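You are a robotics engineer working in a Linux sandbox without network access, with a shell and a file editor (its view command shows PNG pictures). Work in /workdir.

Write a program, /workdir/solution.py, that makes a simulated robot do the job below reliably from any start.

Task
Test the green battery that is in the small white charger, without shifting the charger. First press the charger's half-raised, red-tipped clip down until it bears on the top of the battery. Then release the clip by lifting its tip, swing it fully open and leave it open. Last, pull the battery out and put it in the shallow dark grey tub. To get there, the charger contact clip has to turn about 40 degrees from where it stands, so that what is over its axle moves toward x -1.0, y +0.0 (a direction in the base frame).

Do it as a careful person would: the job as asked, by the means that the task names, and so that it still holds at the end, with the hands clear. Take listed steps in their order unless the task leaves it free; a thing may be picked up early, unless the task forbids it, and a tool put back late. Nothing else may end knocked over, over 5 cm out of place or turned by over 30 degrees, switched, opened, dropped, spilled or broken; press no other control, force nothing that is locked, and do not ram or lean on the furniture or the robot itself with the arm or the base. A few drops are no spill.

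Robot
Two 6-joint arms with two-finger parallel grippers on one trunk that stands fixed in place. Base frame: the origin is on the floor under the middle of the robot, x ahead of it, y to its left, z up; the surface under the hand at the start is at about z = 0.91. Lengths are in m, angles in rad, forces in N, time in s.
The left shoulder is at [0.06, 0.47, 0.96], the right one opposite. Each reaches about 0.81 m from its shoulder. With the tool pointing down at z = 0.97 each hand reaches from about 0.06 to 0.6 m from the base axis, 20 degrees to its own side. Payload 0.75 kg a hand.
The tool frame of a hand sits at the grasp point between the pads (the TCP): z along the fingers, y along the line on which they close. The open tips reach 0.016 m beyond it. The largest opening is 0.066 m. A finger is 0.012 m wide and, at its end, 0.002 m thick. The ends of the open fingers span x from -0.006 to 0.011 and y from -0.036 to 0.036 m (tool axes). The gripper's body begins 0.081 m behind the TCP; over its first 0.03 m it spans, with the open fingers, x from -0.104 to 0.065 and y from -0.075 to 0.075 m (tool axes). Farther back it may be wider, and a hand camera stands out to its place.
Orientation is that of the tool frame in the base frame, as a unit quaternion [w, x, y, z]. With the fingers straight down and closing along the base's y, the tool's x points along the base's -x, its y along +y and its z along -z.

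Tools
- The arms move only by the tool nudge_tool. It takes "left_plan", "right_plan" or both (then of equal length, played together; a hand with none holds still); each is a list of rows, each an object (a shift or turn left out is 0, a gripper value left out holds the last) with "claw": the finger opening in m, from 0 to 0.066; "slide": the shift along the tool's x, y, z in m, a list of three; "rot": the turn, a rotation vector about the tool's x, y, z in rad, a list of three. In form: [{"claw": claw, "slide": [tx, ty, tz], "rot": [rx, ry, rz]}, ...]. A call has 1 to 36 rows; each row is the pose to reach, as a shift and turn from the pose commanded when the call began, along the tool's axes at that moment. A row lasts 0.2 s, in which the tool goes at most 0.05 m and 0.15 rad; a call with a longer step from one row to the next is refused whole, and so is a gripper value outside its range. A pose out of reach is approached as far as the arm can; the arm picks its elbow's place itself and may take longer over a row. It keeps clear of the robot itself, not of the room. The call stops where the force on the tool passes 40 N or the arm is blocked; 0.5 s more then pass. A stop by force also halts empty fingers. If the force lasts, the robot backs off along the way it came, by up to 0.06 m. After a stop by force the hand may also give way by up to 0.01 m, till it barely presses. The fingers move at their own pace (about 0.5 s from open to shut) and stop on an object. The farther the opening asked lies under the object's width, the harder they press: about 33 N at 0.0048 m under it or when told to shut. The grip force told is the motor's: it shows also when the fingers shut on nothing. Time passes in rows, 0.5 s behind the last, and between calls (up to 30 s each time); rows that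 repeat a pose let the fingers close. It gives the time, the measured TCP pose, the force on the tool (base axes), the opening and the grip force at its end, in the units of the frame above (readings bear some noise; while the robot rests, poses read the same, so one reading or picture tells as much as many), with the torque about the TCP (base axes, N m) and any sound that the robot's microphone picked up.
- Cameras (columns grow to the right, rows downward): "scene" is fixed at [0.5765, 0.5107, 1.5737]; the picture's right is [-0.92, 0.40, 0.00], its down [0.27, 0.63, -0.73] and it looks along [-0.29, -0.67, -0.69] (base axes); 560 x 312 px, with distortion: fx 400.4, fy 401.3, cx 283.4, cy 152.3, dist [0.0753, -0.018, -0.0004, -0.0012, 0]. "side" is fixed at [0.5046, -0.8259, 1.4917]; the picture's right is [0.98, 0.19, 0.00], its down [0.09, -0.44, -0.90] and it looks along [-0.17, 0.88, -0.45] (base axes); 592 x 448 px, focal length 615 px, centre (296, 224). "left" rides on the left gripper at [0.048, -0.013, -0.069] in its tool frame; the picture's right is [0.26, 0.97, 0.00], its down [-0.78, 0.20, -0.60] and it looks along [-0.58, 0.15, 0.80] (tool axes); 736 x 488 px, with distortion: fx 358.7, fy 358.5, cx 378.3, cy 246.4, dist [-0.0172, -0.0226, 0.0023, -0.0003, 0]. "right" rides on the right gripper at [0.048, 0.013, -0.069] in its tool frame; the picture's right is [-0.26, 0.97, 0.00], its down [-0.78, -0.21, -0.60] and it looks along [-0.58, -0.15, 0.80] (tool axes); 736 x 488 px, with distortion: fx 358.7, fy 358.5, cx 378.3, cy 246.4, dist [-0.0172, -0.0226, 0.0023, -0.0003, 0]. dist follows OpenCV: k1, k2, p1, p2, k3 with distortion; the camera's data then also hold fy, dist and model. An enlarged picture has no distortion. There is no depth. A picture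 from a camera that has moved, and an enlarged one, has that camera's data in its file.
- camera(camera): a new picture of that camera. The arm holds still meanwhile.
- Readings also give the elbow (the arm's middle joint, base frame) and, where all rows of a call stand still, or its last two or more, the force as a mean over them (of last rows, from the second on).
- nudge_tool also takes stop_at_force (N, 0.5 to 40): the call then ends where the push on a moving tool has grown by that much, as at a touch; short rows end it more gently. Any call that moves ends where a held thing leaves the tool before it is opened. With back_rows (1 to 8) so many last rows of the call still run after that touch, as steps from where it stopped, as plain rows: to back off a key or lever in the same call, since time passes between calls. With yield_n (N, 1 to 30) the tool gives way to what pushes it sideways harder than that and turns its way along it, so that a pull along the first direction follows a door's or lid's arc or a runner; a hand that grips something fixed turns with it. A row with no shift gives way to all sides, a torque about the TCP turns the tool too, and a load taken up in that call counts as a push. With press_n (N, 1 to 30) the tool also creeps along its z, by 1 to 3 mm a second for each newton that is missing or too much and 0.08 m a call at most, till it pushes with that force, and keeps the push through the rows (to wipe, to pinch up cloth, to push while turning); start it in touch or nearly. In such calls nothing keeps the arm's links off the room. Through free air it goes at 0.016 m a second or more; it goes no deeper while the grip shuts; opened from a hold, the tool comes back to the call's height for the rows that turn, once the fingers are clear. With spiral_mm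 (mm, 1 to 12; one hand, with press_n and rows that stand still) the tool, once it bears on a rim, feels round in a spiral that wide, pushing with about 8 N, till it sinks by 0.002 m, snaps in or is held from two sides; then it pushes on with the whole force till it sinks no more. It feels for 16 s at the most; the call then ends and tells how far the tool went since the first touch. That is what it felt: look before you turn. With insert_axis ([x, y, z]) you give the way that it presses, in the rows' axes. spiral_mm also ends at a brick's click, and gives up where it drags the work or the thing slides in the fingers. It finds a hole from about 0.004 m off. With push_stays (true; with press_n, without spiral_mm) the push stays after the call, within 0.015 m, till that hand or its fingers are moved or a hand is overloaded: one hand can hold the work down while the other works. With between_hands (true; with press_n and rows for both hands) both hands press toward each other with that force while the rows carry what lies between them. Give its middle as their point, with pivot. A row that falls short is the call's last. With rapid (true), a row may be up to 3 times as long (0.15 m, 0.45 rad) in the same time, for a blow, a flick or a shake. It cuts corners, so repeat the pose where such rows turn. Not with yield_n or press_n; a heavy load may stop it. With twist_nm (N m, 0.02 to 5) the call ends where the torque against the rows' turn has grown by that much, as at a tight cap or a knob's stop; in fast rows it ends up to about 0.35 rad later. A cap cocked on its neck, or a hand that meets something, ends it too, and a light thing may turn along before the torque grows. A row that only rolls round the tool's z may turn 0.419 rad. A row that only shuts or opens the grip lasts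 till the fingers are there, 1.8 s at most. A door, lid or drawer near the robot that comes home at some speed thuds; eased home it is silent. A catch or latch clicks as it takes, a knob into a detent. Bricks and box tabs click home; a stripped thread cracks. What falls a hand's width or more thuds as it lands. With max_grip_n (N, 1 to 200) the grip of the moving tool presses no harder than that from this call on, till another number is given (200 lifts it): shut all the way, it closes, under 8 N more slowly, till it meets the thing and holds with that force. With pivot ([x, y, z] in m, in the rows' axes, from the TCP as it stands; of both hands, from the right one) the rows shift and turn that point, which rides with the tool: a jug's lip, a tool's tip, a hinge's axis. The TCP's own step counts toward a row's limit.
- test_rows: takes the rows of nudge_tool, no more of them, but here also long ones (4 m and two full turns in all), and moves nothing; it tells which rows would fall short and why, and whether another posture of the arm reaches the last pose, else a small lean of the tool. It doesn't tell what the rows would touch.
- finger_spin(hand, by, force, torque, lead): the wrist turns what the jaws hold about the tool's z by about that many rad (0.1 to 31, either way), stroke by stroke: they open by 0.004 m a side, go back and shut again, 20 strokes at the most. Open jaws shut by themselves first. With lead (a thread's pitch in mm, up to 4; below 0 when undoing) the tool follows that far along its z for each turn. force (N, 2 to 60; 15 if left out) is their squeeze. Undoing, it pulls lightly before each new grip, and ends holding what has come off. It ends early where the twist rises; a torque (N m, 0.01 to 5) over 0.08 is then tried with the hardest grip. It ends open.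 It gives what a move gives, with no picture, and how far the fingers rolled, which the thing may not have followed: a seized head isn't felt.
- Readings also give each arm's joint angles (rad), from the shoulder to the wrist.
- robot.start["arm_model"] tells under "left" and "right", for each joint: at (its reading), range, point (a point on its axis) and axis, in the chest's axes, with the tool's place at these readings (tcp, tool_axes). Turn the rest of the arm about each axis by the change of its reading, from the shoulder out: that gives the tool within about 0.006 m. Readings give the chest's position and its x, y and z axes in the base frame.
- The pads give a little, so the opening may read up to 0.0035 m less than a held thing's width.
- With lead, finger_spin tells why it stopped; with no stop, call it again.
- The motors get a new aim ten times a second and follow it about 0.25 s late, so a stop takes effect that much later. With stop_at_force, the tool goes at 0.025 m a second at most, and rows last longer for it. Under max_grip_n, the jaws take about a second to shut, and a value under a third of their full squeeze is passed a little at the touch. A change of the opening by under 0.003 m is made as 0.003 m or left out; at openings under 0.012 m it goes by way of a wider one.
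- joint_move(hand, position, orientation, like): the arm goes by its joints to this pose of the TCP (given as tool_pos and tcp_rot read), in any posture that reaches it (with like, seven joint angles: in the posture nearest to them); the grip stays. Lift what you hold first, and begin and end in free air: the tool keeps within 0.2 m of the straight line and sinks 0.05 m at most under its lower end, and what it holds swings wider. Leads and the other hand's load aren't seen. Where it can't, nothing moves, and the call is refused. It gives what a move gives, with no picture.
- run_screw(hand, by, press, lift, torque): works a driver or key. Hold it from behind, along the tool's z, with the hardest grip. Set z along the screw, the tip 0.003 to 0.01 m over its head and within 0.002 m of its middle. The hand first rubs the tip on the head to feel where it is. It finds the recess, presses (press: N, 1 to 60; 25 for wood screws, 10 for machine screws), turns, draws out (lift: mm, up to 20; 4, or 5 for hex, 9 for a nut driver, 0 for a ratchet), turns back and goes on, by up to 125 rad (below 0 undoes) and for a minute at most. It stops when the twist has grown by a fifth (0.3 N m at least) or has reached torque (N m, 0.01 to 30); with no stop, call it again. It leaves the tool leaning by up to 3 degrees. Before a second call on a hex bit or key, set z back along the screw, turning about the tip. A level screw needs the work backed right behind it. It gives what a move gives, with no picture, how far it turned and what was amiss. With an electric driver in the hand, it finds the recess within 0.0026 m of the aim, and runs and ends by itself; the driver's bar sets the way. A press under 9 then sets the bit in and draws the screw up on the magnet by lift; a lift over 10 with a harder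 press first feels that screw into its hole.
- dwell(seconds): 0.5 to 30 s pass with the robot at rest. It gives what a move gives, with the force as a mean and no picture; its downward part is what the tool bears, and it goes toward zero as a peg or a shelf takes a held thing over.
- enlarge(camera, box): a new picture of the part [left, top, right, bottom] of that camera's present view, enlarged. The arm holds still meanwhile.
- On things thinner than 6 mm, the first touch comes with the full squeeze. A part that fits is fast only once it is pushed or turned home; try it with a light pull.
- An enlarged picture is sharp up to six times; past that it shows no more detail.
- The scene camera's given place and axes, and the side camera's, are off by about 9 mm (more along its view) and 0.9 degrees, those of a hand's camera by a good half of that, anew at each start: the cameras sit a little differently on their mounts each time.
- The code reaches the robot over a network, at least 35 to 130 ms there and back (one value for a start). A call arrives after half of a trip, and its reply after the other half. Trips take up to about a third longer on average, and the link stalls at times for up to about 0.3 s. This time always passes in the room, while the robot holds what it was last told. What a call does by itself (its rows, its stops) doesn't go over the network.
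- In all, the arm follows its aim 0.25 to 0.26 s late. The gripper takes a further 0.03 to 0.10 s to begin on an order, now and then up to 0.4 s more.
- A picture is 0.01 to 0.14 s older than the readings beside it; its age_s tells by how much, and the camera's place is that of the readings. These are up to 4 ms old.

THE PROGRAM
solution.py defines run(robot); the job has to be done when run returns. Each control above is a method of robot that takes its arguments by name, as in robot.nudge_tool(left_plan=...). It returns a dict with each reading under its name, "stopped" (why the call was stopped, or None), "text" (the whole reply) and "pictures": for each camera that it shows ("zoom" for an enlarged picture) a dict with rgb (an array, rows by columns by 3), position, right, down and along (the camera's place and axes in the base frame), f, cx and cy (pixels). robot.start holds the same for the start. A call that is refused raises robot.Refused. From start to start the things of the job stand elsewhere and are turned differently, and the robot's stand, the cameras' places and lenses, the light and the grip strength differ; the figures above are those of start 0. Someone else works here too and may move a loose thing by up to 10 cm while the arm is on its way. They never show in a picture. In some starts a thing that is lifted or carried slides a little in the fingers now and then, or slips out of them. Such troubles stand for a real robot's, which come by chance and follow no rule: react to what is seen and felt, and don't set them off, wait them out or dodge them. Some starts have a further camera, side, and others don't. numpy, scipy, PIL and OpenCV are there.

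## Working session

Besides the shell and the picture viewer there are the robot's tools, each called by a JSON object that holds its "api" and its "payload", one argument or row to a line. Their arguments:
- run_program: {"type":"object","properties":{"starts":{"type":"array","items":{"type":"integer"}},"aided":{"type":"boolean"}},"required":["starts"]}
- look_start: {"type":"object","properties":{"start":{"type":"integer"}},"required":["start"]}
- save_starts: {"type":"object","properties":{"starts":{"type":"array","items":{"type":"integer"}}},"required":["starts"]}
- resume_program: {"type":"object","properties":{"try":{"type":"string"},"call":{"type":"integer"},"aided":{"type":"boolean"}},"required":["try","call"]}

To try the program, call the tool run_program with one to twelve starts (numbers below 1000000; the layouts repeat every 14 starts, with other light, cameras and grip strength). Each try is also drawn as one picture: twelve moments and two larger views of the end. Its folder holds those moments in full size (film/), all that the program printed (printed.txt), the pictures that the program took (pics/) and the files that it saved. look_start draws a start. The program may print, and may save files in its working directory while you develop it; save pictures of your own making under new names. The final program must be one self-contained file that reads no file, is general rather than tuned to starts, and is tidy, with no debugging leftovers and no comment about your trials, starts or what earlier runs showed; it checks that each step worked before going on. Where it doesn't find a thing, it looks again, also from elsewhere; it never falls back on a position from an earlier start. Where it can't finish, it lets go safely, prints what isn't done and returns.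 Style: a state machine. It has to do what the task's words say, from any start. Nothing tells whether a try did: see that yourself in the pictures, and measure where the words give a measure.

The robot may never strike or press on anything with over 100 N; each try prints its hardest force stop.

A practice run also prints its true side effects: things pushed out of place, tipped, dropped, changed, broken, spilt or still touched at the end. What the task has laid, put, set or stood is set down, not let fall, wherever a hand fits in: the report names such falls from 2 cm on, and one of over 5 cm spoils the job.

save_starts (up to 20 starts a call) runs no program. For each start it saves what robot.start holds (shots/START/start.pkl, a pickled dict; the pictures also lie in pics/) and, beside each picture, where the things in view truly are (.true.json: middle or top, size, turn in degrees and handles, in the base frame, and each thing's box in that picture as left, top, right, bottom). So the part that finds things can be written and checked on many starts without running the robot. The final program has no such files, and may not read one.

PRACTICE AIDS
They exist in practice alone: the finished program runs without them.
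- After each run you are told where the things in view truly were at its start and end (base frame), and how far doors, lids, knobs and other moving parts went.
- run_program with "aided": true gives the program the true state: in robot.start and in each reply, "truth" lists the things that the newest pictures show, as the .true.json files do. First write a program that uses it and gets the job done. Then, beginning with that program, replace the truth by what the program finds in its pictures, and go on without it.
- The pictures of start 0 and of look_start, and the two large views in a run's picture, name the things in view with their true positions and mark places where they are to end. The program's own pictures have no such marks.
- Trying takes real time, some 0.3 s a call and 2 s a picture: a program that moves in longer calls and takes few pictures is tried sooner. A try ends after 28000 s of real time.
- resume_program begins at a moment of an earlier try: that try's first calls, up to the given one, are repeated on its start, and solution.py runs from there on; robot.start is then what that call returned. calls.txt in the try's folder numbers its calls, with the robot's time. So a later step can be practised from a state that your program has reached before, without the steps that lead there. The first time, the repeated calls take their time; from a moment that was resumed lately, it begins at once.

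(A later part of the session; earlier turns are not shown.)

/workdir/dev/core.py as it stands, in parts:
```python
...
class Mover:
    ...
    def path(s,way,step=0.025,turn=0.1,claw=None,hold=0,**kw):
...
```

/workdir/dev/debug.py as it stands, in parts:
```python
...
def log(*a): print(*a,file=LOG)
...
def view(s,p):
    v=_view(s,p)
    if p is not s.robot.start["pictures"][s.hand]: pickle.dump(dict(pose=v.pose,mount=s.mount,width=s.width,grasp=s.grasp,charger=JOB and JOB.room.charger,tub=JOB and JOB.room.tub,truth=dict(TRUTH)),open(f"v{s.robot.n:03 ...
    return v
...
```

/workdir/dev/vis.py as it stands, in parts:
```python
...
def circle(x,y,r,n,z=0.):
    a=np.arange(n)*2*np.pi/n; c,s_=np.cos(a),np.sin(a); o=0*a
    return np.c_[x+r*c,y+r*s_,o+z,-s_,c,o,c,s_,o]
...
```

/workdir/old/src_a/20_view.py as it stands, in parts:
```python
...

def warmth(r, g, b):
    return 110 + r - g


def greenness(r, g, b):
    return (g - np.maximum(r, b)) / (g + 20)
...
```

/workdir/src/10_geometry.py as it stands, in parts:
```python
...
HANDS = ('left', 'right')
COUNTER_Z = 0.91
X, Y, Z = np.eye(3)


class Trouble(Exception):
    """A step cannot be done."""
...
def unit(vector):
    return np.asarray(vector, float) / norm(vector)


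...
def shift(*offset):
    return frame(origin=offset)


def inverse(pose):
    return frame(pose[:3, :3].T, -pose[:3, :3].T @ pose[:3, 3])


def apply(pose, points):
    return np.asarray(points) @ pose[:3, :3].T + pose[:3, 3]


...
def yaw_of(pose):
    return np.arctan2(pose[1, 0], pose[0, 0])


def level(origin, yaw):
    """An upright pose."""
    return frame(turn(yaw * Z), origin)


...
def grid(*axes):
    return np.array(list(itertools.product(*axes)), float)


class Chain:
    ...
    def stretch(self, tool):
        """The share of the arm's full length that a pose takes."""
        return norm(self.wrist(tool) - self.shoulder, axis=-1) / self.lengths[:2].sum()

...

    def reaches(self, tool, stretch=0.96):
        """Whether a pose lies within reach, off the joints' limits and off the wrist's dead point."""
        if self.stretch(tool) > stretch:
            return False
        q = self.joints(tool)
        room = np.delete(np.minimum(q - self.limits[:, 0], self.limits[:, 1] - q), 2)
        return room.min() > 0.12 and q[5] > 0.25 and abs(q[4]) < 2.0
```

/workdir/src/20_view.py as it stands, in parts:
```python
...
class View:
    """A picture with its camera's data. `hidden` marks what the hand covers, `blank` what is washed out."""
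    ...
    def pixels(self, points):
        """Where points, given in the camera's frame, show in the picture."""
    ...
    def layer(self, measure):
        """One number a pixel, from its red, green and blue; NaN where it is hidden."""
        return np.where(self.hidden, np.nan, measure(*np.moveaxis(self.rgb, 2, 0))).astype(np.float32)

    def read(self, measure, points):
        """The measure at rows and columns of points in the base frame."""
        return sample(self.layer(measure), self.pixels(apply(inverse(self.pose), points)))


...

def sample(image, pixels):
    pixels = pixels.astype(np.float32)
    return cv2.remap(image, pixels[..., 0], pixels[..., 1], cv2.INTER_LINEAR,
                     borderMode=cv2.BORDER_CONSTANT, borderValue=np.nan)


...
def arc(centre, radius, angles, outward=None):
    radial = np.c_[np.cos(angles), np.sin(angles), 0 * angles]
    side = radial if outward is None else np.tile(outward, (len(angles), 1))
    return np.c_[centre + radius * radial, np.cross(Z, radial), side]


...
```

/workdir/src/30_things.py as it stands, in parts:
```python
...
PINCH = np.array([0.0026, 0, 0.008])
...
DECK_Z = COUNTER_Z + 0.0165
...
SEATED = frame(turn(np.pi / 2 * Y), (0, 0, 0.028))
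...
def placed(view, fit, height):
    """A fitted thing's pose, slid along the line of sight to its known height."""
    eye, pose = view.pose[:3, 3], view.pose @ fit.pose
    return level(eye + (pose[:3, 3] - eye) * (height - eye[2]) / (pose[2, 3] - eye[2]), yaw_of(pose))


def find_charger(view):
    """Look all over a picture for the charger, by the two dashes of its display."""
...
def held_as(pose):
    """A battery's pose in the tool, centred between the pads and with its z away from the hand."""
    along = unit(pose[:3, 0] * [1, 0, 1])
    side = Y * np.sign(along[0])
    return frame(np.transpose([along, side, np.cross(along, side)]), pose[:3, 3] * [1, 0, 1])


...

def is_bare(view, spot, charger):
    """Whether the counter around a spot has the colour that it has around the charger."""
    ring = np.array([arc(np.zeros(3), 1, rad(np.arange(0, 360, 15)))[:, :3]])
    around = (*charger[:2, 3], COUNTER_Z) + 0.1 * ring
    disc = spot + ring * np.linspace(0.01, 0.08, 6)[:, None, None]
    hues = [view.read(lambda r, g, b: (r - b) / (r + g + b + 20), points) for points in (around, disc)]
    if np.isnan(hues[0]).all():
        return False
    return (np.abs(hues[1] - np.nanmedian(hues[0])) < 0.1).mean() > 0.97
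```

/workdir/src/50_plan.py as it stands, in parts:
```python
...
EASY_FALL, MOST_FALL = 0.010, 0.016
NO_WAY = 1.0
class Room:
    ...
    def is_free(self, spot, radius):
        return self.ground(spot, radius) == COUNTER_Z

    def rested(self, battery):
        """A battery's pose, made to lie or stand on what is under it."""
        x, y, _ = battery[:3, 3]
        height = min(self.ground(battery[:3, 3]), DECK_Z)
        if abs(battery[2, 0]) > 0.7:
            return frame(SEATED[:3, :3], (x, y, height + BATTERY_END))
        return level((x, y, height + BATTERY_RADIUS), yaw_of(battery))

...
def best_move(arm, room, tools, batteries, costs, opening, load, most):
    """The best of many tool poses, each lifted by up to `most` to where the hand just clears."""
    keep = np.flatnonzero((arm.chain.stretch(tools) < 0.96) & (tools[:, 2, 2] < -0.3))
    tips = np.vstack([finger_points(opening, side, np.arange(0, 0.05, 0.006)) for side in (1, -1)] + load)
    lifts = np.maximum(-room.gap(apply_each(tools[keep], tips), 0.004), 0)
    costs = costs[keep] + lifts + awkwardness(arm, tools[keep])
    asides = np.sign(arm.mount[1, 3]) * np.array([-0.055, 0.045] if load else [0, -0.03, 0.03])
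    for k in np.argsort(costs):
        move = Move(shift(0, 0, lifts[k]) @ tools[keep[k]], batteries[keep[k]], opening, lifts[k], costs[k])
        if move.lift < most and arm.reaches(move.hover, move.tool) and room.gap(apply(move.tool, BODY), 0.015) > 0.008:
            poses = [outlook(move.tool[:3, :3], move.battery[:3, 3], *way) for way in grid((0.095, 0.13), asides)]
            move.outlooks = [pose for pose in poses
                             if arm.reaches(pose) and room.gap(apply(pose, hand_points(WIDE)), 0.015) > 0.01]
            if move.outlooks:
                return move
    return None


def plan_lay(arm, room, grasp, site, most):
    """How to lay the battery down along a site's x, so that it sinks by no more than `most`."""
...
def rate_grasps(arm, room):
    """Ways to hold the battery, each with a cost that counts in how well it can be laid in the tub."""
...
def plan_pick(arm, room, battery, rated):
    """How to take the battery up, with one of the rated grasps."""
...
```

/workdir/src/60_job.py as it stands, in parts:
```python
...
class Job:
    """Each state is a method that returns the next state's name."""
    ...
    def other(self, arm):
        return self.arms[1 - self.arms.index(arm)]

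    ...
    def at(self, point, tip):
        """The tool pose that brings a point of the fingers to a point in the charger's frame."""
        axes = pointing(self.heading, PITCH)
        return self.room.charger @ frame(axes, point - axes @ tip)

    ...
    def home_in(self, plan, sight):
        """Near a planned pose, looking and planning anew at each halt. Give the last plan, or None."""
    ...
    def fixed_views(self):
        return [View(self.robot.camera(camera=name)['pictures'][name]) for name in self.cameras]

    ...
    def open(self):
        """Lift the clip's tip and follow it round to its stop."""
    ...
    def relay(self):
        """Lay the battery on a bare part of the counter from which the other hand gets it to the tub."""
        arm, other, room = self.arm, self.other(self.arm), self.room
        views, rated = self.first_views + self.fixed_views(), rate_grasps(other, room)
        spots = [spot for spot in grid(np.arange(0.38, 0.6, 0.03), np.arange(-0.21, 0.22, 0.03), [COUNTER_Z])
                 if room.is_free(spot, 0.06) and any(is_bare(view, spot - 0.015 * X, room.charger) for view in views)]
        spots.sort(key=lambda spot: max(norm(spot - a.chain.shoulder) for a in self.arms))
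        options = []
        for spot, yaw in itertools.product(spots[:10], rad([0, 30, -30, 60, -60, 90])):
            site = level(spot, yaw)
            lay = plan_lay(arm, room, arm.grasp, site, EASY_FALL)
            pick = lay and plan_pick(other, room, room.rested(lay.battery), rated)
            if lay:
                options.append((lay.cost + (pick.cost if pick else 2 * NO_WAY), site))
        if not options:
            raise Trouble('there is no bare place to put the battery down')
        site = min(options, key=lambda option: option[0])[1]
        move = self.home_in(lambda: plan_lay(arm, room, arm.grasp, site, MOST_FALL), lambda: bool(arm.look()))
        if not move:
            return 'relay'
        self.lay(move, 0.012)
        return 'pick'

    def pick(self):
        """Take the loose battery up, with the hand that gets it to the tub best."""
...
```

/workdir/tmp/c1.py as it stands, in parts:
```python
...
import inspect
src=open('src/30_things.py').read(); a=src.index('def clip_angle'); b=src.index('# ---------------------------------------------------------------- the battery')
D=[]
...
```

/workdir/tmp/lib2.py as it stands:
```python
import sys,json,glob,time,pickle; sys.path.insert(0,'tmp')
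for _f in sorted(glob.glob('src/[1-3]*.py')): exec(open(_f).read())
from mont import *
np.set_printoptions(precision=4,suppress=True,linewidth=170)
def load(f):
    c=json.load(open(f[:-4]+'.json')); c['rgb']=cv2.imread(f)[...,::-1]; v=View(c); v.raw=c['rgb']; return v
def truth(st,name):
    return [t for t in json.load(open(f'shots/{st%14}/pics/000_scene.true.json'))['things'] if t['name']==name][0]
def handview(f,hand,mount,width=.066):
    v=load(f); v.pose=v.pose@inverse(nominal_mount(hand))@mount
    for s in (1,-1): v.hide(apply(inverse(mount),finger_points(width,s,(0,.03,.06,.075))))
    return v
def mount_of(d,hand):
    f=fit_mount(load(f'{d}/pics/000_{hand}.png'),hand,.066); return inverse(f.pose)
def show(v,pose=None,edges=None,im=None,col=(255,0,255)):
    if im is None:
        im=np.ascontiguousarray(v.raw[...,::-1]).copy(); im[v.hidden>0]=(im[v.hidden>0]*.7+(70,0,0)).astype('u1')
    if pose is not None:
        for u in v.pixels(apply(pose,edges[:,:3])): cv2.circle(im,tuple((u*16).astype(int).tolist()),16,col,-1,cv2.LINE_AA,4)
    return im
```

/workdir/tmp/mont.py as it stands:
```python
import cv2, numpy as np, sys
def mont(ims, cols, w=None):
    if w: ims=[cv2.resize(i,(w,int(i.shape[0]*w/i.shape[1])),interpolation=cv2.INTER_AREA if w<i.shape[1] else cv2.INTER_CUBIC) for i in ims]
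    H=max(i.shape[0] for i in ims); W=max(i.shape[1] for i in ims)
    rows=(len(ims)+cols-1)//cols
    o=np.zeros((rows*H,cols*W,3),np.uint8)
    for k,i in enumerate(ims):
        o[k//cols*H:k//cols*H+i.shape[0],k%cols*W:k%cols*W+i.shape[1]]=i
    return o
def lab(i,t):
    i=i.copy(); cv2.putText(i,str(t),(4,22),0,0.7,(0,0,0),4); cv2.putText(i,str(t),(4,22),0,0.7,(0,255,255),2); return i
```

```bash
cd /workdir; cat > tmp/p2.py <<'EOF'
import sys; sys.path.insert(0,'tmp')
from lib2 import *
for f in sorted(glob.glob('src/[456]*.py')): exec(open(f).read())
class R: pass
def setup(st):
    r=R(); r.start=pickle.load(open(f'shots/{st}/start.pkl','rb'))
    T=json.load(open(f'shots/{st}/pics/000_scene.true.json'))['things']
    b=[t for t in T if t['name']=='rechargeable battery'][0]['centre']; t=[t for t in T if t['name']=='battery tub' and 'top' in t][0]
    job=Job(r); job.room.charger=level((*b[:2],DECK_Z),0); job.room.tub=level((*t['top'][:2],COUNTER_Z),rad(t['yaw']))
    return job
if __name__=='__main__':
  for st in map(int,sys.argv[1:]):
    job=setup(st); room=job.room
    print(st,job.robot.start['chest position'],job.arms[0].chain.shoulder,job.arms[0].chain.lengths,job.cameras)
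    for v in job.first_views:
        for x in np.arange(0.35,0.6,0.03):
            print('   %.2f '%x+''.join('#' if not room.is_free(np.array([x,y,COUNTER_Z]),.06) else 'o' if is_bare(v,np.array([x-.015,y,COUNTER_Z]),room.charger) else '.' for y in np.arange(0.21,-0.22,-0.03)))
        print()
EOF
python3 tmp/p2.py 408 403 2 0
```

```text
408 [0.0, -0.0002, 0.9599] [0.06   0.4698 0.9599] [0.3058 0.3    0.1997] ['scene', 'side']
   0.35 ...........####
   0.38 ...........####
   0.41 ...........####
   0.44 #######...#####
   0.47 #######..o#####
   0.50 #######..ooo###
   0.53 #######.ooooo..
   0.56 #######.ooooooo
   0.59 #######.ooooooo

   0.35 ...........####
   0.38 ...........####
   0.41 ...........####
   0.44 #######...#####
   0.47 #######ooo#####
   0.50 #######oooo.###
   0.53 #######oooooo..
   0.56 #######oooooooo
   0.59 #######oooooooo

403 [0.0, 0.0003, 0.9601] [0.06   0.4703 0.9601] [0.3059 0.3    0.1998] ['scene', 'side']
   0.35 ...............
   0.38 ..ooooooooooooo
   0.41 .oooooooo#ooooo
   0.44 ##########ooooo
   0.47 ###########oooo
   0.50 ###########.ooo
   0.53 ############.oo
   0.56 ############.oo
   0.59 #############oo

   0.35 ...............
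   0.38 oo.............
   0.41 ooo......#.....
   0.44 ##########.....
   0.47 ###########....
   0.50 ###########....
   0.53 ############...
   0.56 ############...
   0.59 #############..

2 [0.0001, -0.0001, 0.9601] [0.0601 0.4699 0.9601] [0.3059 0.3    0.1997] ['scene', 'side']
   0.35 ...........####
   0.38 oo.........####
   0.41 oo.........####
   0.44 #######o..#####
   0.47 #######ooo#####
   0.50 #######ooo..###
   0.53 #######oooooo..
   0.56 #######ooooooo.
   0.59 #######ooooooo.

   0.35 ...........####
   0.38 ...........####
   0.41 ...........####
   0.44 #######...#####
   0.47 #######...#####
   0.50 #######.....###
   0.53 #######........
   0.56 #######........
   0.59 #######........

0 [0.0001, -0.0, 0.96] [0.0601 0.47   0.96  ] [0.3059 0.3    0.1998] ['scene', 'side']
   0.35 ...............
   0.38 .........ooo...
   0.41 ........o####..
   0.44 #####.o#######.
   0.47 #####.o#######.
   0.50 #####.oo######.
   0.53 #####.oo######.
   0.56 #####.oo#######
   0.59 #####.oo#######

   0.35 ...............
   0.38 oooooooooooo...
   0.41 ...ooooo.####..
   0.44 #####oo#######.
   0.47 #####oo#######.
   0.50 #####o..######.
   0.53 #####oo.######.
   0.56 #####oo.#######
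   0.59 #####oo.#######
```

```bash
cd /workdir; cat > tmp/p3.py <<'EOF'
import sys; sys.path.insert(0,'tmp')
from p2 import *
import os,re
rows=[]
for d in sorted(glob.glob('shots/*'),key=lambda s:int(s.split('/')[1])):
    st=int(d.split('/')[1])
    if not os.path.exists(d+'/start.pkl') or st%3: continue
    job=setup(st); o=[]
    for n,v in zip(job.cameras,job.first_views):
        f=find_charger(v)
        o.append((n,None if f is None else ((placed(v,f,DECK_Z)-job.room.charger)[:2,3]*1e3).round().tolist()))
    print(st,o)
print('arm')
for f in sorted(glob.glob('runs/02[0-3]*/log.txt')):
    L=open(f).read()
    a=re.findall(r'located \[\s*([-\d.]+)\s+([-\d.]+)',L.split('== pull')[0]); t=re.search(r'\(tery,\[([-\d.]+),([-\d.]+)',L)
    if a and t: print(f.split('/')[1][4:],[round((float(a[-1][i])-float(t.group(i+1)))*1e3) for i in (0,1)],end='; ')
EOF
python3 tmp/p3.py
```

```text
0 [('scene', None), ('side', None)]
3 [('scene', [-7.0, 2.0]), ('side', [0.0, -5.0])]
6 [('scene', None), ('side', [8.0, 11.0])]
9 [('scene', None), ('side', [7.0, -6.0])]
12 [('scene', None), ('side', None)]
99 [('scene', None), ('side', [16.0, 2.0])]
102 [('scene', None), ('side', None)]
105 [('scene', None), ('side', [7.0, 8.0])]
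108 [('scene', None), ('side', [1.0, -0.0])]
111 [('scene', None), ('side', [-6.0, 1.0])]
300 [('scene', None), ('side', None)]
303 [('scene', None), ('side', [5.0, 8.0])]
306 [('scene', None), ('side', [-4.0, 2.0])]
309 [('scene', [7.0, -3.0]), ('side', None)]
312 [('scene', None), ('side', [2.0, 3.0])]
315 [('scene', None), ('side', [5.0, 10.0])]
318 [('scene', [0.0, -8.0]), ('side', None)]
321 [('scene', None), ('side', None)]
324 [('scene', None), ('side', [-10.0, 1.0])]
327 [('scene', [-1.0, 0.0]), ('side', [1.0, 4.0])]
330 [('scene', None), ('side', [-15.0, -5.0])]
333 [('scene', [19.0, -28.0]), ('side', None)]
336 [('scene', None), ('side', [-3.0, 14.0])]
339 [('scene', [2.0, -4.0]), ('side', [-5.0, 12.0])]
342 [('scene', None), ('side', [-9.0, 4.0])]
345 [('scene', [-2.0, 21.0]), ('side', [-7.0, 2.0])]
348 [('scene', [6.0, 5.0]), ('side', None)]
351 [('scene', None), ('side', [12.0, -29.0])]
354 [('scene', None), ('side', [-7.0, -12.0])]
357 [('scene', None), ('side', [-1.0, -4.0])]
360 [('scene', None), ('side', [-5.0, -5.0])]
363 [('scene', None), ('side', [-0.0, -6.0])]
366 [('scene', None), ('side', [1.0, 11.0])]
369 [('scene', None), ('side', None)]
372 [('scene', None), ('side', [-1.0, 5.0])]
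375 [('scene', [-12.0, -10.0]), ('side', None)]
378 [('scene', [-5.0, -5.0]), ('side', [-5.0, -2.0])]
408 [('scene', [4.0, -7.0]), ('side', [-6.0, 0.0])]
arm
start201 [-1, 8]; start324 [-3, -18]; start369 [0, 9]; start209 [-5, -9]; start346 [-7, -18]; start350 [-2, -14]; start357 [1, 10]; start373 [1, 2]; start374 [-7, -17]; start209 [-2, -8]; start400 [9, 18]; start401 [0, 1]; start402 [-7, -18]; start403 [-9, -15]; start404 [-2, 9]; start405 [-1, -7]; start406 [-3, -13]; start407 [4, 5]; start408 [-4, -18]; 
```

```bash
cd /workdir; cp -r src old/src_d; python3 - <<'EOF'
import re
p='src/30_things.py'; s=open(p).read()
old=s[s.index('def is_bare'):]
new='''def bare_radius(view, spots, charger):
    """How far around each spot the counter has the colour that it has around the charger."""
    ring, radii = arc(np.zeros(3), 1, rad(np.arange(0, 360, 15)))[:, :3], np.arange(0.01, 0.081, 0.01)
    hue = view.layer(lambda r, g, b: (r - b) / (r + g + b + 20))

    def hues(points):
        return sample(hue, view.pixels(apply(inverse(view.pose), points)).reshape(-1, len(ring), 2))

    around = hues((*charger[:2, 3], COUNTER_Z) + 0.1 * ring)
    if np.isnan(around).all():
        return np.zeros(len(spots))
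    alike = np.abs(hues(spots[:, None, None] + radii[:, None, None] * ring) - np.nanmedian(around)) < 0.1
    flaws = np.cumsum((~alike).sum(1).reshape(len(spots), -1), 1)
    return ((flaws < 3) * radii).max(1)
'''
s=s.replace(old,new); open(p,'w').write(s)

p='src/50_plan.py'; s=open(p).read()
s=s.replace("(arm.chain.stretch(tools) < 0.96)","(arm.chain.stretch(tools) < MOST_STRETCH)")
s+='''

def plan_relay(giver, taker, room, views, doubt):
    """Where one hand is to lay the battery so that the other gets it, even if it lands `doubt` farther off."""
    spots = grid(np.arange(0.34, 0.61, 0.015), np.arange(-0.21, 0.22, 0.015), [COUNTER_Z])
    bare = np.max([bare_radius(view, spots, room.charger) for view in views], 0)
    spans = [norm(spots - arm.chain.shoulder, axis=1) for arm in (giver, taker)]
    risks = 0.2 * (0.08 - bare)
    order = np.argsort(np.maximum(spans[0] - 0.08, spans[1]) + 3 * risks)
    rated, options = rate_grasps(taker, room), []
    for k in [k for k in order if bare[k] > 0.045 and room.is_free(spots[k], 0.055)][:24:2]:
        away = shift(*doubt * unit(spots[k] - taker.chain.shoulder))
        for yaw in rad([0, 45, -45, 90]):
            lay = plan_lay(giver, room, giver.grasp, level(spots[k], yaw), EASY_FALL)
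            if lay:
                picks = [plan_pick(taker, room, room.rested(off @ lay.battery), rated) for off in (np.eye(4), away)]
                cost = np.mean([pick.cost if pick else 2 * NO_WAY for pick in picks])
                options.append((risks[k] + lay.cost + cost, level(spots[k], yaw)))
    if not options:
        raise Trouble('there is no bare place to put the battery down')
    return min(options, key=lambda option: option[0])[1]
'''
open(p,'w').write(s)
p='src/10_geometry.py'; s=open(p).read()
s=s.replace("COUNTER_Z = 0.91\n","COUNTER_Z = 0.91\nMOST_STRETCH = 0.975\n").replace("def reaches(self, tool, stretch=0.96):","def reaches(self, tool):").replace("if self.stretch(tool) > stretch:","if self.stretch(tool) > MOST_STRETCH:")
open(p,'w').write(s)
p='src/60_job.py'; s=open(p).read()
a=s.index("        arm, other, room = self.arm, self.other(self.arm), self.room\n        views, rated"); b=s.index("        move = self.home_in(lambda: plan_lay(arm, room, arm.grasp, site")
s=s[:a]+'''        arm, room, views = self.arm, self.room, self.first_views + self.fixed_views()
        site = plan_relay(arm, self.other(arm), room, views, 0.015 + 0.01 * self.visits['relay'])
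'''+s[b:]
open(p,'w').write(s)
EOF
grep -n "is_bare\|\.read(" src/*.py
cat > tmp/p4.py <<'EOF'
import sys; sys.path.insert(0,'tmp')
from p2 import *
for st in map(int,sys.argv[1:]):
    job=setup(st); room=job.room
    g,t=job.arms if room.charger[1,3]>0 else job.arms[::-1]
    g.grasp=held_as(inverse(job.at(0.04*Z,PINCH-.001*Z))@room.charger@SEATED)
    direct=plan_lay(g,room,g.grasp,room.tub,EASY_FALL)
    t0=time.time()
    try: site=plan_relay(g,t,room,job.first_views[:1] if st%2 else job.first_views,.025)
    except Trouble as e: print(st,e); continue
    t1=time.time()
    lay=plan_lay(g,room,g.grasp,site,MOST_FALL); rated=rate_grasps(t,room)
    o=[]
    for d in (0,.015,.025,.04,.06):
        p=plan_pick(t,room,room.rested(shift(*d*unit(site[:3,3]-t.chain.shoulder))@lay.battery),rated)
        o.append(p and f'{p.cost*1e3:.0f}/{t.chain.stretch(p.tool):.2f}')
    br=max(bare_radius(v,site[None,:3,3],room.charger)[0] for v in job.first_views)
    print(st,st%14,'direct' if direct else 'RELAY ',site[:2,3].round(3),'yaw',round(np.degrees(yaw_of(lay.battery))),'bare',round(br,2),f'lay {lay.lift*1e3:.1f}/{g.chain.stretch(lay.tool):.2f}',o,f'{t1-t0:.1f}s')
EOF
python3 tmp/p4.py 408 403 $(seq 0 13)
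```

```text
src/30_things.py:313:    top = view.read(liveliness, np.stack(np.meshgrid(xs, ys, COUNTER_Z + 0.012, indexing='ij'), -1)[:, :, 0])
408 2 RELAY  [ 0.415 -0.09 ] yaw -45 bare 0.08 lay 3.2/0.90 ['6/0.91', '7/0.88', '7/0.89', '9/0.91', '11/0.95'] 3.3s
403 11 direct [ 0.37  -0.075] yaw -90 bare 0.08 lay 3.2/0.88 ['21/0.88', '21/0.88', '22/0.90', '22/0.82', '22/0.85'] 2.4s
0 0 RELAY  [ 0.37 -0.06] yaw -90 bare 0.08 lay 3.2/0.86 ['11/0.77', '11/0.80', '11/0.81', '11/0.84', '11/0.87'] 2.8s
1 1 direct [ 0.505 -0.015] yaw -123 bare 0.07 lay 6.2/0.88 ['13/0.94', '14/0.88', '14/0.89', '16/0.92', '18/0.95'] 2.2s
2 2 RELAY  [ 0.445 -0.015] yaw -90 bare 0.08 lay 3.2/0.88 ['11/0.90', '13/0.93', '14/0.94', '17/0.95', '17/0.94'] 3.0s
3 3 RELAY  [ 0.37 -0.06] yaw -90 bare 0.08 lay 3.2/0.86 ['8/0.89', '9/0.80', '9/0.81', '9/0.84', '9/0.87'] 3.3s
4 4 RELAY  [ 0.415 -0.045] yaw -90 bare 0.08 lay 3.2/0.88 ['9/0.84', '9/0.86', '9/0.87', '10/0.90', '12/0.93'] 2.8s
5 5 direct [ 0.4 -0. ] yaw -102 bare 0.05 lay 3.2/0.85 ['11/0.86', '11/0.88', '12/0.90', '13/0.92', '15/0.95'] 2.7s
6 6 RELAY  [0.46  0.015] yaw -90 bare 0.06 lay 3.2/0.87 ['30/0.89', '31/0.91', '32/0.92', '34/0.95', None] 1.9s
7 7 direct [0.37  0.045] yaw 102 bare 0.08 lay 3.2/0.87 ['46/0.78', '46/0.80', '46/0.82', '46/0.84', '46/0.88'] 2.2s
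8 8 direct [ 0.415 -0.12 ] yaw -45 bare 0.05 lay 3.2/0.95 ['13/0.87', '14/0.90', '15/0.91', '16/0.88', '24/0.91'] 2.1s
9 9 RELAY  [ 0.385 -0.06 ] yaw -90 bare 0.08 lay 3.2/0.87 ['9/0.79', '9/0.81', '9/0.83', '9/0.85', '9/0.88'] 2.8s
10 10 direct [ 0.34  -0.075] yaw -45 bare 0.08 lay 3.2/0.83 ['14/0.82', '14/0.85', '14/0.86', '14/0.89', '16/0.92'] 2.6s
11 11 direct [0.385 0.075] yaw -135 bare 0.08 lay 3.2/0.88 ['23/0.85', '23/0.88', '24/0.88', '25/0.90', '27/0.93'] 2.6s
12 12 direct [0.37  0.075] yaw -135 bare 0.06 lay 3.2/0.86 ['12/0.92', '13/0.87', '13/0.88', '15/0.91', '17/0.94'] 2.7s
13 13 direct [ 0.445 -0.045] yaw -78 bare 0.08 lay 3.2/0.89 ['29/0.91', '30/0.88', '31/0.90', '32/0.92', '35/0.94'] 1.9s
```

```bash
cd /workdir; cat > tmp/p5.py <<'EOF'
import sys; sys.path.insert(0,'tmp')
from p2 import *
ims=[]
for st in map(int,sys.argv[1:]):
    job=setup(st); room=job.room
    spots = grid(np.arange(0.34, 0.61, 0.015), np.arange(-0.21, 0.22, 0.015), [COUNTER_Z])
    for n,v in zip(job.cameras,job.first_views):
        im=cv2.resize(np.ascontiguousarray(job.robot.start['pictures'][n]['rgb'][...,2::-1]),None,fx=2,fy=2)
        b=bare_radius(v,spots,room.charger)
        px=v.pixels(apply(inverse(v.pose),spots))*2
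        for u,r in zip(px,b):
            if r>.045: cv2.circle(im,tuple(u.astype(int).tolist()),2,(255,0,0) if r>.075 else (0,0,255),-1)
        c=px.mean(0).astype(int); x0=max(c[0]-300,0); y0=max(c[1]-220,0)
        ims.append(lab(im[y0:y0+440,x0:x0+600].copy(),f'{st} {n}'))
cv2.imwrite('tmp/a.png',mont(ims,2,700))
EOF
python3 tmp/p5.py 408 2
```

```text
(no output)
```

View /workdir/tmp/a.png

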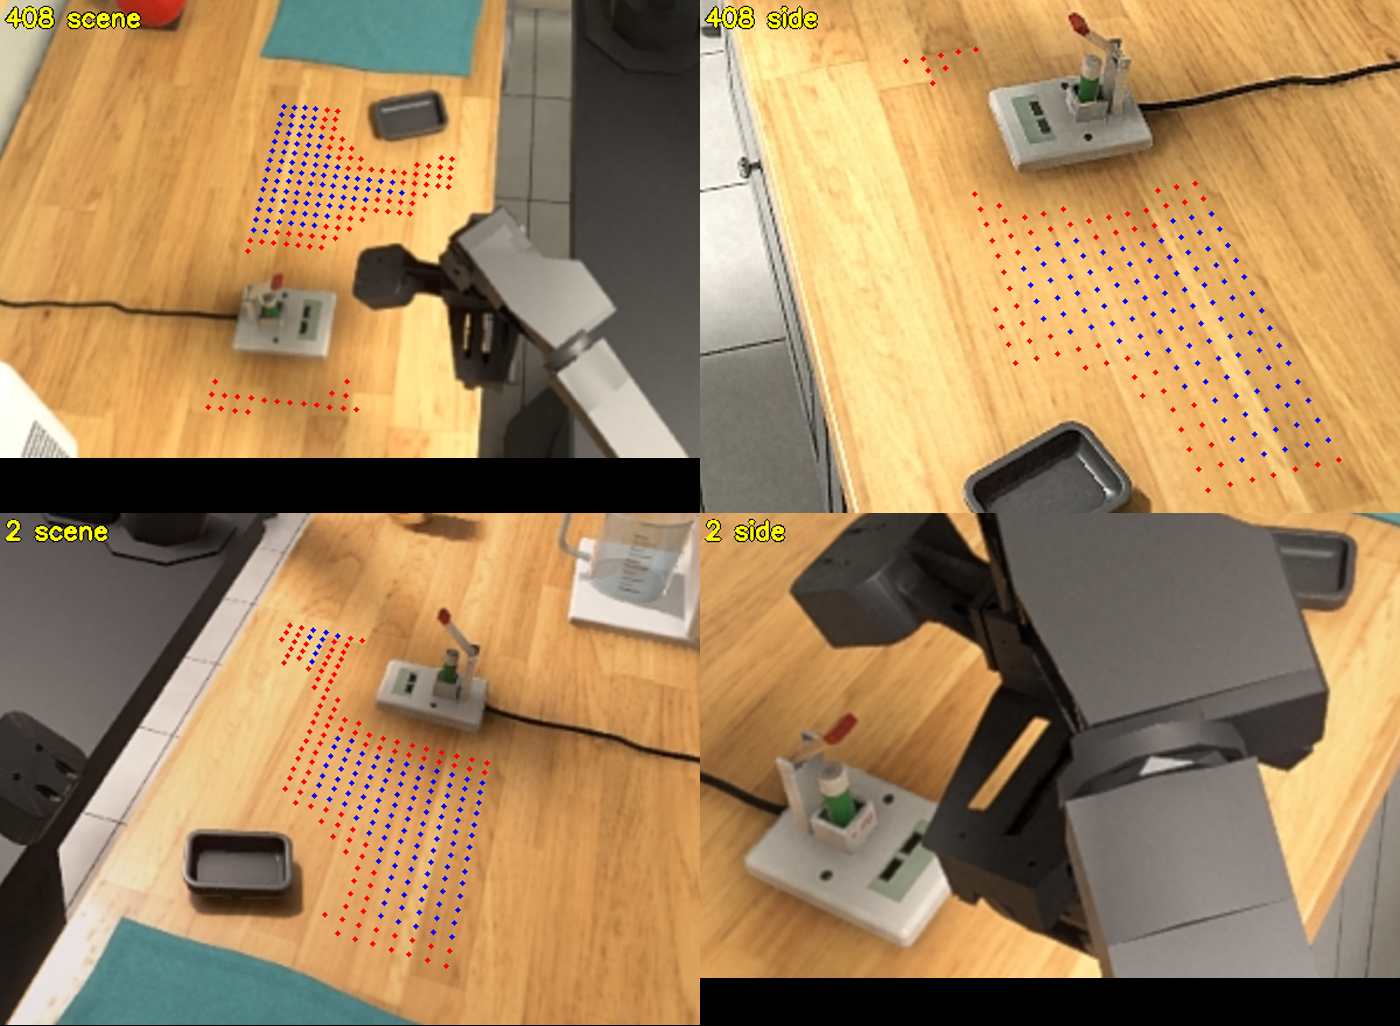

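```bash
cd /workdir; cat > tmp/p6.py <<'EOF'
import sys; sys.path.insert(0,'tmp')
from p2 import *
import os
for d in sorted(glob.glob('shots/*'),key=lambda s:int(s.split('/')[1])):
    st=int(d.split('/')[1])
    if not os.path.exists(d+'/start.pkl') or st%3: continue
    S=pickle.load(open(d+'/start.pkl','rb'))
    T=json.load(open(f'shots/{st}/pics/000_scene.true.json'))['things']; b=[t for t in T if t['name']=='rechargeable battery'][0]['centre']
    o=[]
    for n in S['pictures']:
        if n in HANDS: continue
        v=View(S['pictures'][n]); h=lambda r,g,b:(r-b)/(r+g+b+20)
        ring=arc(np.zeros(3),1,rad(np.arange(0,360,15)))[None,:,:3]
        ref=np.nanmedian(v.read(h,(*b[:2],COUNTER_Z)+.1*ring))
        P=np.stack(np.meshgrid(np.arange(.22,.46,.02),np.arange(-.12,.0,.01),COUNTER_Z,indexing='ij'),-1)[:,:,0]
        o.append(f"{n} {ref:.2f}: "+' '.join('%3.0f'%(100*x) for x in np.nanmedian(v.read(h,P),1)))
    print(st,st%14,' | '.join(o))
EOF
python3 tmp/p6.py 2>/dev/null
```

```text
0 0 scene 0.24:   5   0   0   4  17  15  17  16  20  21  21  22 | side 0.25:   7   3   3  13  20  19  20  20  23  23  24  24
3 3 scene 0.25:   8   1   1   4  19  17  18  16  19  21  22  23 | side 0.25:   2   2   2   3  23  16   1   1   1   1   1   1
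6 6 scene 0.25:   7   3   3   3   4   8   6   8  10  12  16  16 | side 0.27:   4   5   5   5   4   5   5  12   8  13  13  14
9 9 scene 0.30:   8  13  10   8  19  22  21  22  23  28  27  27 | side 0.27:   5   6  15   1   2   0   0   1   3   8  10  12
12 12 scene 0.21:  -2   1  -1  -1  12  15  15  15  16  18  18  19 | side -0.02:  -2  -1  -1  21  20  19  20  18  17  -2  -2  -3
99 1 scene 0.28:   4  10   7   5   5   5  16  22  19  17  23  27 | side 0.24:   0   5   1   1   1   1   1  15  15  15  16  18
102 4 scene 0.26:   5   6   5   4  17  23  22  21  22  26  25  26 | side 0.28:   5   6  13   5   9  17  18  18  19  24  24  25
105 7 scene 0.21:   0   1   1   1  14  17  17  17  17  20  20  21 | side 0.19:   4   1   1   1   9  16  16  14  15  19  18  18
108 10 scene 0.23:   1   2   1   2  18  14  15  14  15  20  19  20 | side 0.21:   0   0   1  19  20  15  15  16  17  22  20  20
111 13 scene 0.25:   5   5   5   5   5   5  10  16  15  16  16  20 | side 0.29:   7   7   7   8   8   8  18  17  16  17  18  25
300 6 scene 0.27:   2   3   8   3   4   4   4  13  21  20  21  21 | side 0.24:   1   4   5   1   1   1   1  15  15  16  16  18
303 9 scene 0.27:   9   5   5   6  13  14  15  16  17  22  22  22 | side 0.26:   5   5   5   5  12  19  18  19  20  24  23  23
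306 12 scene 0.25:   3   3  12   3   3   9  10  11  13  13   4   4 | side 0.26:   6  10   4   4  20  18  19  18  10   3   3  26
309 1 scene 0.27:   5   3   4   4   3   3   2  23  18  15  10  21 | side 0.24:   5   2   2   2   2   2   2  20  19  22  21  22
312 4 scene 0.23:   0   1   1  17  17  17  15  18  20  20  21  20 | side 0.17:   1   1   1   1   2  10  10   8  10  16  14  14
315 7 scene 0.19:  -3   2  -2  -2   6  16  15  13  14  17  17  18 | side 0.20:   3  -1   0   1  10  11  12  13  14  18  17  18
318 10 scene 0.28:  11   6   7   9  20  17  19  18  20  22  22  24 | side 0.26:  10  10   3   5   8   8  10  12  16  16  18  19
321 13 scene 0.24:   1   3   6   1   1   2   2  18  15  17  15  18 | side 0.27:   6   6   6   6   6   6  22  22  19  19   6   6
324 2 scene 0.25:   1   5   6   2  14  18  18  18  19  22  23  24 | side 0.25:   1   7  10  13  20  15   9   8  18  23  24  24
327 5 scene 0.29:   5  10  16   6  17  18  18  18  17  20  18  23 | side 0.27:   8   8   8  28  26  19  21  23  20  23  21  16
330 8 scene 0.23:   6   6   6  23  22  18  19  17  19  24  23  17 | side 0.19:  12  12  10  10  -1  -0  -0   1   5   9  10  13
333 11 scene 0.24:   1   1   8   6   1   2   0   0   0   3   8  10 | side 0.24:   1   9   6   2  24  19  20  18  20  23  23  24
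336 0 scene 0.26:   4   4   6  16   4   5   0   1   5   8  13  15 | side 0.28:   5   7   6  13  23  21  24  22  24  25  26  27
339 3 scene 0.23:   2   2   1   2  17  12  13  12  13  19  18  18 | side 0.22:   0   0   0   1  10  10  11  10  13  15  15  17
342 6 scene 0.28:   5  11   5   5   5   6   7   2   4   7  10  16 | side 0.25:   6   2   2   2   3   3  23  17  19  18  19  23
345 9 scene 0.23:   2  11   5   2   0  -0   2   3   7  11  13  15 | side 0.25:   4   4   4   5  10   8   9   8  10  12  13  14
348 12 scene 0.22:   6   7   8   8  13  17  15  15  18  10   8   9 | side 0.25:   7   7   9  22  20  19  19  23   9   8   7  25
351 1 scene 0.29:   9   9   9   9   8   7  18  21  16  15  18  26 | side 0.27:   3   3   8   9   3   3   3  15  17  17  18  22
354 4 scene 0.27:   5   5  19  17   6   6   5   7  23  25  27  27 | side 0.26:  11   8   4   4   6   6  10  10  14  18  22  23
357 7 scene 0.22:   1   6   2   3   3  20  18  17  15  15  20  22 | side 0.22:   2   9   4   3  14  15  14  14  14  18  19  20
360 10 scene 0.04:   5   5   5   5  26  25  20  21  20  22  26  25 | side 0.24:   3  11   7   1   0   0  -0   0   2   5   7  11
363 13 scene 0.21:  -1   1  -0  -0  -0  -1  -0  16  14  16  15  18 | side 0.27:   6   3   4   4   4   4  16  22  21  22  22  25
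366 2 scene 0.25:   3   3   6   4  21  20  21  20  21  24  24  24 | side 0.23:   5   2   2   2  17  19  19  19  20  23  22  22
369 5 scene 0.23:   0   7   1   1   3   0   1   2   4   9   9   8 | side 0.23:  -1   7   0   1  20  13  15  12   3   6   8  10
372 8 scene 0.24: nan nan   2   3   4   4   4   8  20  23  24  25 | side 0.25:   3  11  12   2   0  -0  -0   0   0   4   8  11
375 11 scene 0.25:   5   5   5  20  18  18  17  18  23  22  23  23 | side 0.26:   4   5   7   9  17  16  17  16  19  21  21  23
378 0 scene 0.24:   8   1   1   6  12  10  11  11  14  16  15  18 | side 0.25:   6   6   8   0  12   9  12  10  12  14  15  17
408 2 scene 0.27:   6   6   5   4   7  17  19  19  19  25  24  24 | side 0.26:   3   4   4   9  17  16  16  15  18  21  20  23
```

```bash
cd /workdir; python3 - <<'EOF'
p='src/30_things.py'; s=open(p).read()
old=s[s.index('def bare_radius'):]
new='''def bare_radius(view, spots):
    """How far around each spot the picture shows nothing but the counter's wood."""
    ring, radii = arc(np.zeros(3), 1, rad(np.arange(0, 360, 15)))[:, :3], np.arange(0.01, 0.081, 0.01)
    warmths = view.read(warmth, (spots[:, None, None] + radii[:, None, None] * ring).reshape(-1, len(ring), 3))
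    warmths = np.nan_to_num(warmths).reshape(len(spots), len(radii), -1)
    wood = max(np.percentile(warmths, 80), 0.2)
    flaws = np.cumsum((np.abs(warmths - wood) > 0.5 * wood).sum(2), 1)
    return ((flaws < 3) * radii).max(1)
'''
s=s.replace(old,new); open(p,'w').write(s)
p='src/20_view.py'; s=open(p).read()
s=s.replace('''def sample(image''','''def warmth(r, g, b):
    return (r - b) / (r + g + b + 20)


def sample(image''',1); open(p,'w').write(s)
p='src/50_plan.py'; s=open(p).read()
s=s.replace("bare_radius(view, spots, room.charger)","bare_radius(view, spots)"); open(p,'w').write(s)
EOF
sed -i 's/bare_radius(v,spots,room.charger)/bare_radius(v,spots)/' tmp/p5.py
sed -i 's/br=max(.*/sp=grid(np.arange(0.34, 0.61, 0.015), np.arange(-0.21, 0.22, 0.015), [COUNTER_Z]); sp[0]=site[:3,3]; br=max(bare_radius(v,sp)[0] for v in job.first_views)/' tmp/p4.py
python3 tmp/p4.py 408 403 $(ls shots | sort -n | awk '($1%14==0||$1%14==2||$1%14==3||$1%14==4||$1%14==6||$1%14==9||$1%14==11) && $1<400') | sort -k2,2n -k1,1n
```

```text
0 0 RELAY  [ 0.37 -0.06] yaw -90 bare 0.08 lay 3.2/0.86 ['11/0.77', '11/0.80', '11/0.81', '11/0.84', '11/0.87'] 3.4s
98 0 RELAY  [ 0.385 -0.045] yaw -90 bare 0.08 lay 3.2/0.85 ['11/0.81', '11/0.83', '11/0.85', '11/0.87', '12/0.90'] 3.2s
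308 0 RELAY  [ 0.385 -0.075] yaw -78 bare 0.08 lay 3.2/0.87 ['11/0.80', '11/0.82', '11/0.84', '11/0.86', '12/0.89'] 3.3s
322 0 RELAY  [ 0.385 -0.045] yaw -90 bare 0.08 lay 3.2/0.86 ['11/0.81', '11/0.83', '11/0.85', '11/0.87', '13/0.90'] 3.2s
336 0 RELAY  [ 0.37 -0.06] yaw -90 bare 0.08 lay 3.2/0.86 ['11/0.77', '11/0.80', '11/0.81', '11/0.84', '11/0.87'] 3.0s
350 0 RELAY  [ 0.385 -0.045] yaw -90 bare 0.08 lay 3.2/0.85 ['11/0.81', '11/0.83', '11/0.85', '11/0.87', '12/0.90'] 3.0s
364 0 RELAY  [ 0.46 -0.  ] yaw -100 bare 0.08 lay 4.5/0.88 ['13/0.91', '15/0.94', '16/0.95', '18/0.96', '31/0.94'] 2.6s
378 0 RELAY  [ 0.415 -0.03 ] yaw -90 bare 0.05 lay 3.2/0.87 ['11/0.86', '11/0.88', '12/0.90', '14/0.92', '15/0.95'] 2.7s
2 2 RELAY  [ 0.37  -0.045] yaw -12 bare 0.08 lay 3.2/0.88 ['5/0.91', '6/0.88', '7/0.90', '9/0.92', '11/0.95'] 3.8s
100 2 RELAY  [ 0.37  -0.075] yaw -45 bare 0.08 lay 3.2/0.85 ['5/0.87', '5/0.90', '6/0.91', '7/0.88', '9/0.91'] 3.8s
310 2 RELAY  [ 0.385 -0.06 ] yaw -45 bare 0.08 lay 3.2/0.84 ['6/0.91', '7/0.87', '8/0.89', '9/0.91', '11/0.94'] 3.9s
324 2 RELAY  [ 0.4   -0.075] yaw -45 bare 0.08 lay 3.2/0.87 ['5/0.90', '7/0.93', '7/0.88', '8/0.91', '10/0.94'] 3.7s
338 2 RELAY  [ 0.37 -0.06] yaw -45 bare 0.08 lay 3.2/0.83 ['6/0.89', '8/0.91', '9/0.87', '9/0.90', '11/0.93'] 3.7s
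352 2 RELAY  [ 0.355 -0.105] yaw -45 bare 0.06 lay 3.2/0.88 ['4/0.83', '4/0.85', '4/0.87', '4/0.89', '6/0.92'] 3.1s
366 2 RELAY  [ 0.385 -0.075] yaw -45 bare 0.08 lay 3.2/0.86 ['5/0.89', '6/0.91', '7/0.93', '8/0.89', '10/0.92'] 3.4s
408 2 RELAY  [ 0.37  -0.075] yaw -45 bare 0.08 lay 3.2/0.85 ['4/0.87', '5/0.90', '6/0.91', '7/0.88', '9/0.91'] 4.4s
3 3 RELAY  [ 0.37 -0.06] yaw -90 bare 0.08 lay 3.2/0.86 ['8/0.89', '9/0.80', '9/0.81', '9/0.84', '9/0.87'] 3.9s
101 3 RELAY  [0.43  0.015] yaw -102 bare 0.06 lay 3.2/0.87 ['11/0.91', '13/0.93', '14/0.95', '14/0.90', '17/0.91'] 3.1s
311 3 RELAY  [ 0.37  -0.075] yaw -45 bare 0.08 lay 3.2/0.85 ['7/0.87', '8/0.90', '9/0.91', '10/0.88', '11/0.91'] 3.8s
325 3 RELAY  [ 0.475 -0.06 ] yaw -78 bare 0.08 lay 3.2/0.94 ['12/0.92', '13/0.95', '16/0.92', '17/0.95', None] 3.1s
339 3 RELAY  [ 0.43  -0.075] yaw -78 bare 0.08 lay 3.2/0.91 ['9/0.85', '9/0.88', '9/0.89', '11/0.92', '13/0.95'] 2.8s
353 3 RELAY  [ 0.52  -0.045] yaw -90 bare 0.08 lay 6.4/0.93 ['15/0.91', '16/0.93', '17/0.95', None, None] 3.2s
367 3 RELAY  [ 0.385 -0.06 ] yaw -90 bare 0.08 lay 3.2/0.87 ['9/0.79', '9/0.81', '9/0.83', '9/0.85', '9/0.88'] 3.2s
4 4 RELAY  [ 0.37 -0.09] yaw -45 bare 0.08 lay 3.2/0.87 ['8/0.84', '8/0.87', '8/0.88', '9/0.91', '11/0.94'] 3.3s
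102 4 RELAY  [ 0.385 -0.06 ] yaw -90 bare 0.08 lay 3.2/0.87 ['9/0.79', '9/0.81', '9/0.83', '9/0.85', '9/0.88'] 3.3s
312 4 RELAY  [ 0.385 -0.045] yaw -90 bare 0.08 lay 3.2/0.85 ['9/0.81', '9/0.83', '9/0.85', '9/0.87', '10/0.90'] 3.1s
326 4 RELAY  [ 0.385 -0.06 ] yaw -90 bare 0.08 lay 3.2/0.87 ['9/0.79', '9/0.81', '9/0.83', '9/0.85', '9/0.88'] 3.3s
340 4 RELAY  [ 0.385 -0.075] yaw -78 bare 0.08 lay 3.2/0.87 ['9/0.80', '9/0.82', '9/0.84', '9/0.86', '10/0.89'] 3.1s
354 4 RELAY  [ 0.445 -0.06 ] yaw -78 bare 0.07 lay 3.2/0.91 ['9/0.89', '10/0.91', '11/0.92', '13/0.95', '32/0.94'] 2.8s
368 4 RELAY  [ 0.445 -0.06 ] yaw -78 bare 0.07 lay 3.2/0.91 ['9/0.89', '10/0.91', '11/0.93', '13/0.95', '33/0.94'] 2.7s
6 6 RELAY  [ 0.46  -0.045] yaw -78 bare 0.06 lay 3.2/0.91 ['28/0.91', '30/0.93', '31/0.95', '33/0.93', None] 1.8s
104 6 RELAY  [ 0.415 -0.06 ] yaw -78 bare 0.08 lay 3.2/0.88 ['26/0.84', '26/0.86', '26/0.88', '27/0.90', '29/0.93'] 2.3s
300 6 RELAY  [ 0.43 -0.03] yaw -90 bare 0.08 lay 3.2/0.88 ['27/0.86', '27/0.88', '27/0.90', '29/0.92', '31/0.89'] 2.1s
314 6 RELAY  [ 0.415 -0.   ] yaw -102 bare 0.08 lay 3.2/0.87 ['27/0.86', '27/0.88', '28/0.90', '30/0.92', '30/0.88'] 2.6s
328 6 RELAY  [ 0.415 -0.06 ] yaw -78 bare 0.08 lay 3.2/0.88 ['26/0.84', '26/0.86', '26/0.88', '28/0.90', '29/0.93'] 2.2s
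342 6 RELAY  [ 0.415 -0.03 ] yaw -90 bare 0.08 lay 3.2/0.87 ['27/0.84', '27/0.87', '27/0.88', '28/0.91', '30/0.88'] 2.3s
356 6 RELAY  [ 0.415 -0.03 ] yaw -90 bare 0.08 lay 3.2/0.87 ['27/0.87', '27/0.87', '28/0.88', '29/0.91', '30/0.88'] 2.2s
370 6 RELAY  [ 0.43 -0.03] yaw -90 bare 0.08 lay 3.2/0.88 ['26/0.86', '26/0.88', '27/0.89', '28/0.92', '30/0.89'] 2.3s
9 9 RELAY  [ 0.385 -0.075] yaw -78 bare 0.08 lay 3.2/0.87 ['9/0.80', '9/0.82', '9/0.84', '9/0.86', '9/0.89'] 2.9s
107 9 RELAY  [ 0.4  -0.03] yaw -90 bare 0.08 lay 3.2/0.85 ['9/0.84', '9/0.86', '9/0.88', '10/0.90', '12/0.94'] 3.1s
303 9 RELAY  [ 0.4   -0.045] yaw -90 bare 0.08 lay 3.2/0.87 ['9/0.82', '9/0.85', '9/0.86', '9/0.89', '11/0.92'] 3.2s
317 9 RELAY  [ 0.355 -0.075] yaw -45 bare 0.08 lay 3.2/0.84 ['8/0.84', '8/0.86', '8/0.88', '9/0.90', '11/0.94'] 3.2s
331 9 RELAY  [ 0.385 -0.06 ] yaw -90 bare 0.08 lay 3.2/0.87 ['9/0.79', '9/0.81', '9/0.83', '9/0.85', '9/0.88'] 2.9s
345 9 RELAY  [ 0.46 -0.  ] yaw -111 bare 0.06 lay 4.5/0.91 ['11/0.91', '13/0.94', '13/0.87', '14/0.90', '31/0.94'] 2.4s
359 9 RELAY  [ 0.445 -0.06 ] yaw -78 bare 0.08 lay 3.2/0.91 ['9/0.89', '10/0.91', '11/0.92', '13/0.95', '33/0.94'] 2.6s
373 9 RELAY  [ 0.355 -0.075] yaw -45 bare 0.08 lay 3.2/0.84 ['8/0.84', '8/0.86', '8/0.88', '9/0.90', '11/0.93'] 3.2s
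11 11 direct [0.37  0.075] yaw -135 bare 0.08 lay 3.2/0.86 ['23/0.84', '23/0.87', '24/0.88', '25/0.89', '27/0.92'] 2.7s
109 11 direct [ 0.355 -0.06 ] yaw -102 bare 0.08 lay 3.2/0.87 ['21/0.86', '22/0.89', '23/0.90', '23/0.80', '23/0.83'] 2.6s
305 11 direct [ 0.415 -0.06 ] yaw -78 bare 0.08 lay 3.2/0.88 ['22/0.85', '22/0.87', '23/0.89', '23/0.87', '25/0.91'] 1.0s
319 11 direct [0.37 0.06] yaw -135 bare 0.08 lay 3.2/0.87 ['24/0.82', '24/0.85', '24/0.86', '24/0.89', '25/0.90'] 3.0s
333 11 direct [0.385 0.135] yaw -102 bare 0.08 lay 3.2/0.71 ['27/0.92', '28/0.95', '29/0.96', None, None] 3.1s
347 11 direct [ 0.37 -0.09] yaw -45 bare 0.08 lay 3.2/0.87 ['20/0.86', '20/0.88', '21/0.89', '22/0.92', '24/0.89'] 2.4s
361 11 direct [ 0.385 -0.075] yaw -78 bare 0.08 lay 3.2/0.87 ['21/0.89', '22/0.82', '22/0.84', '22/0.86', '23/0.89'] 2.3s
375 11 direct [ 0.355 -0.09 ] yaw -45 bare 0.08 lay 3.2/0.86 ['21/0.84', '21/0.86', '21/0.88', '22/0.89', '23/0.88'] 2.7s
403 11 direct [ 0.37  -0.075] yaw -90 bare 0.08 lay 3.2/0.88 ['21/0.88', '21/0.88', '22/0.90', '22/0.82', '22/0.85'] 2.9s
```

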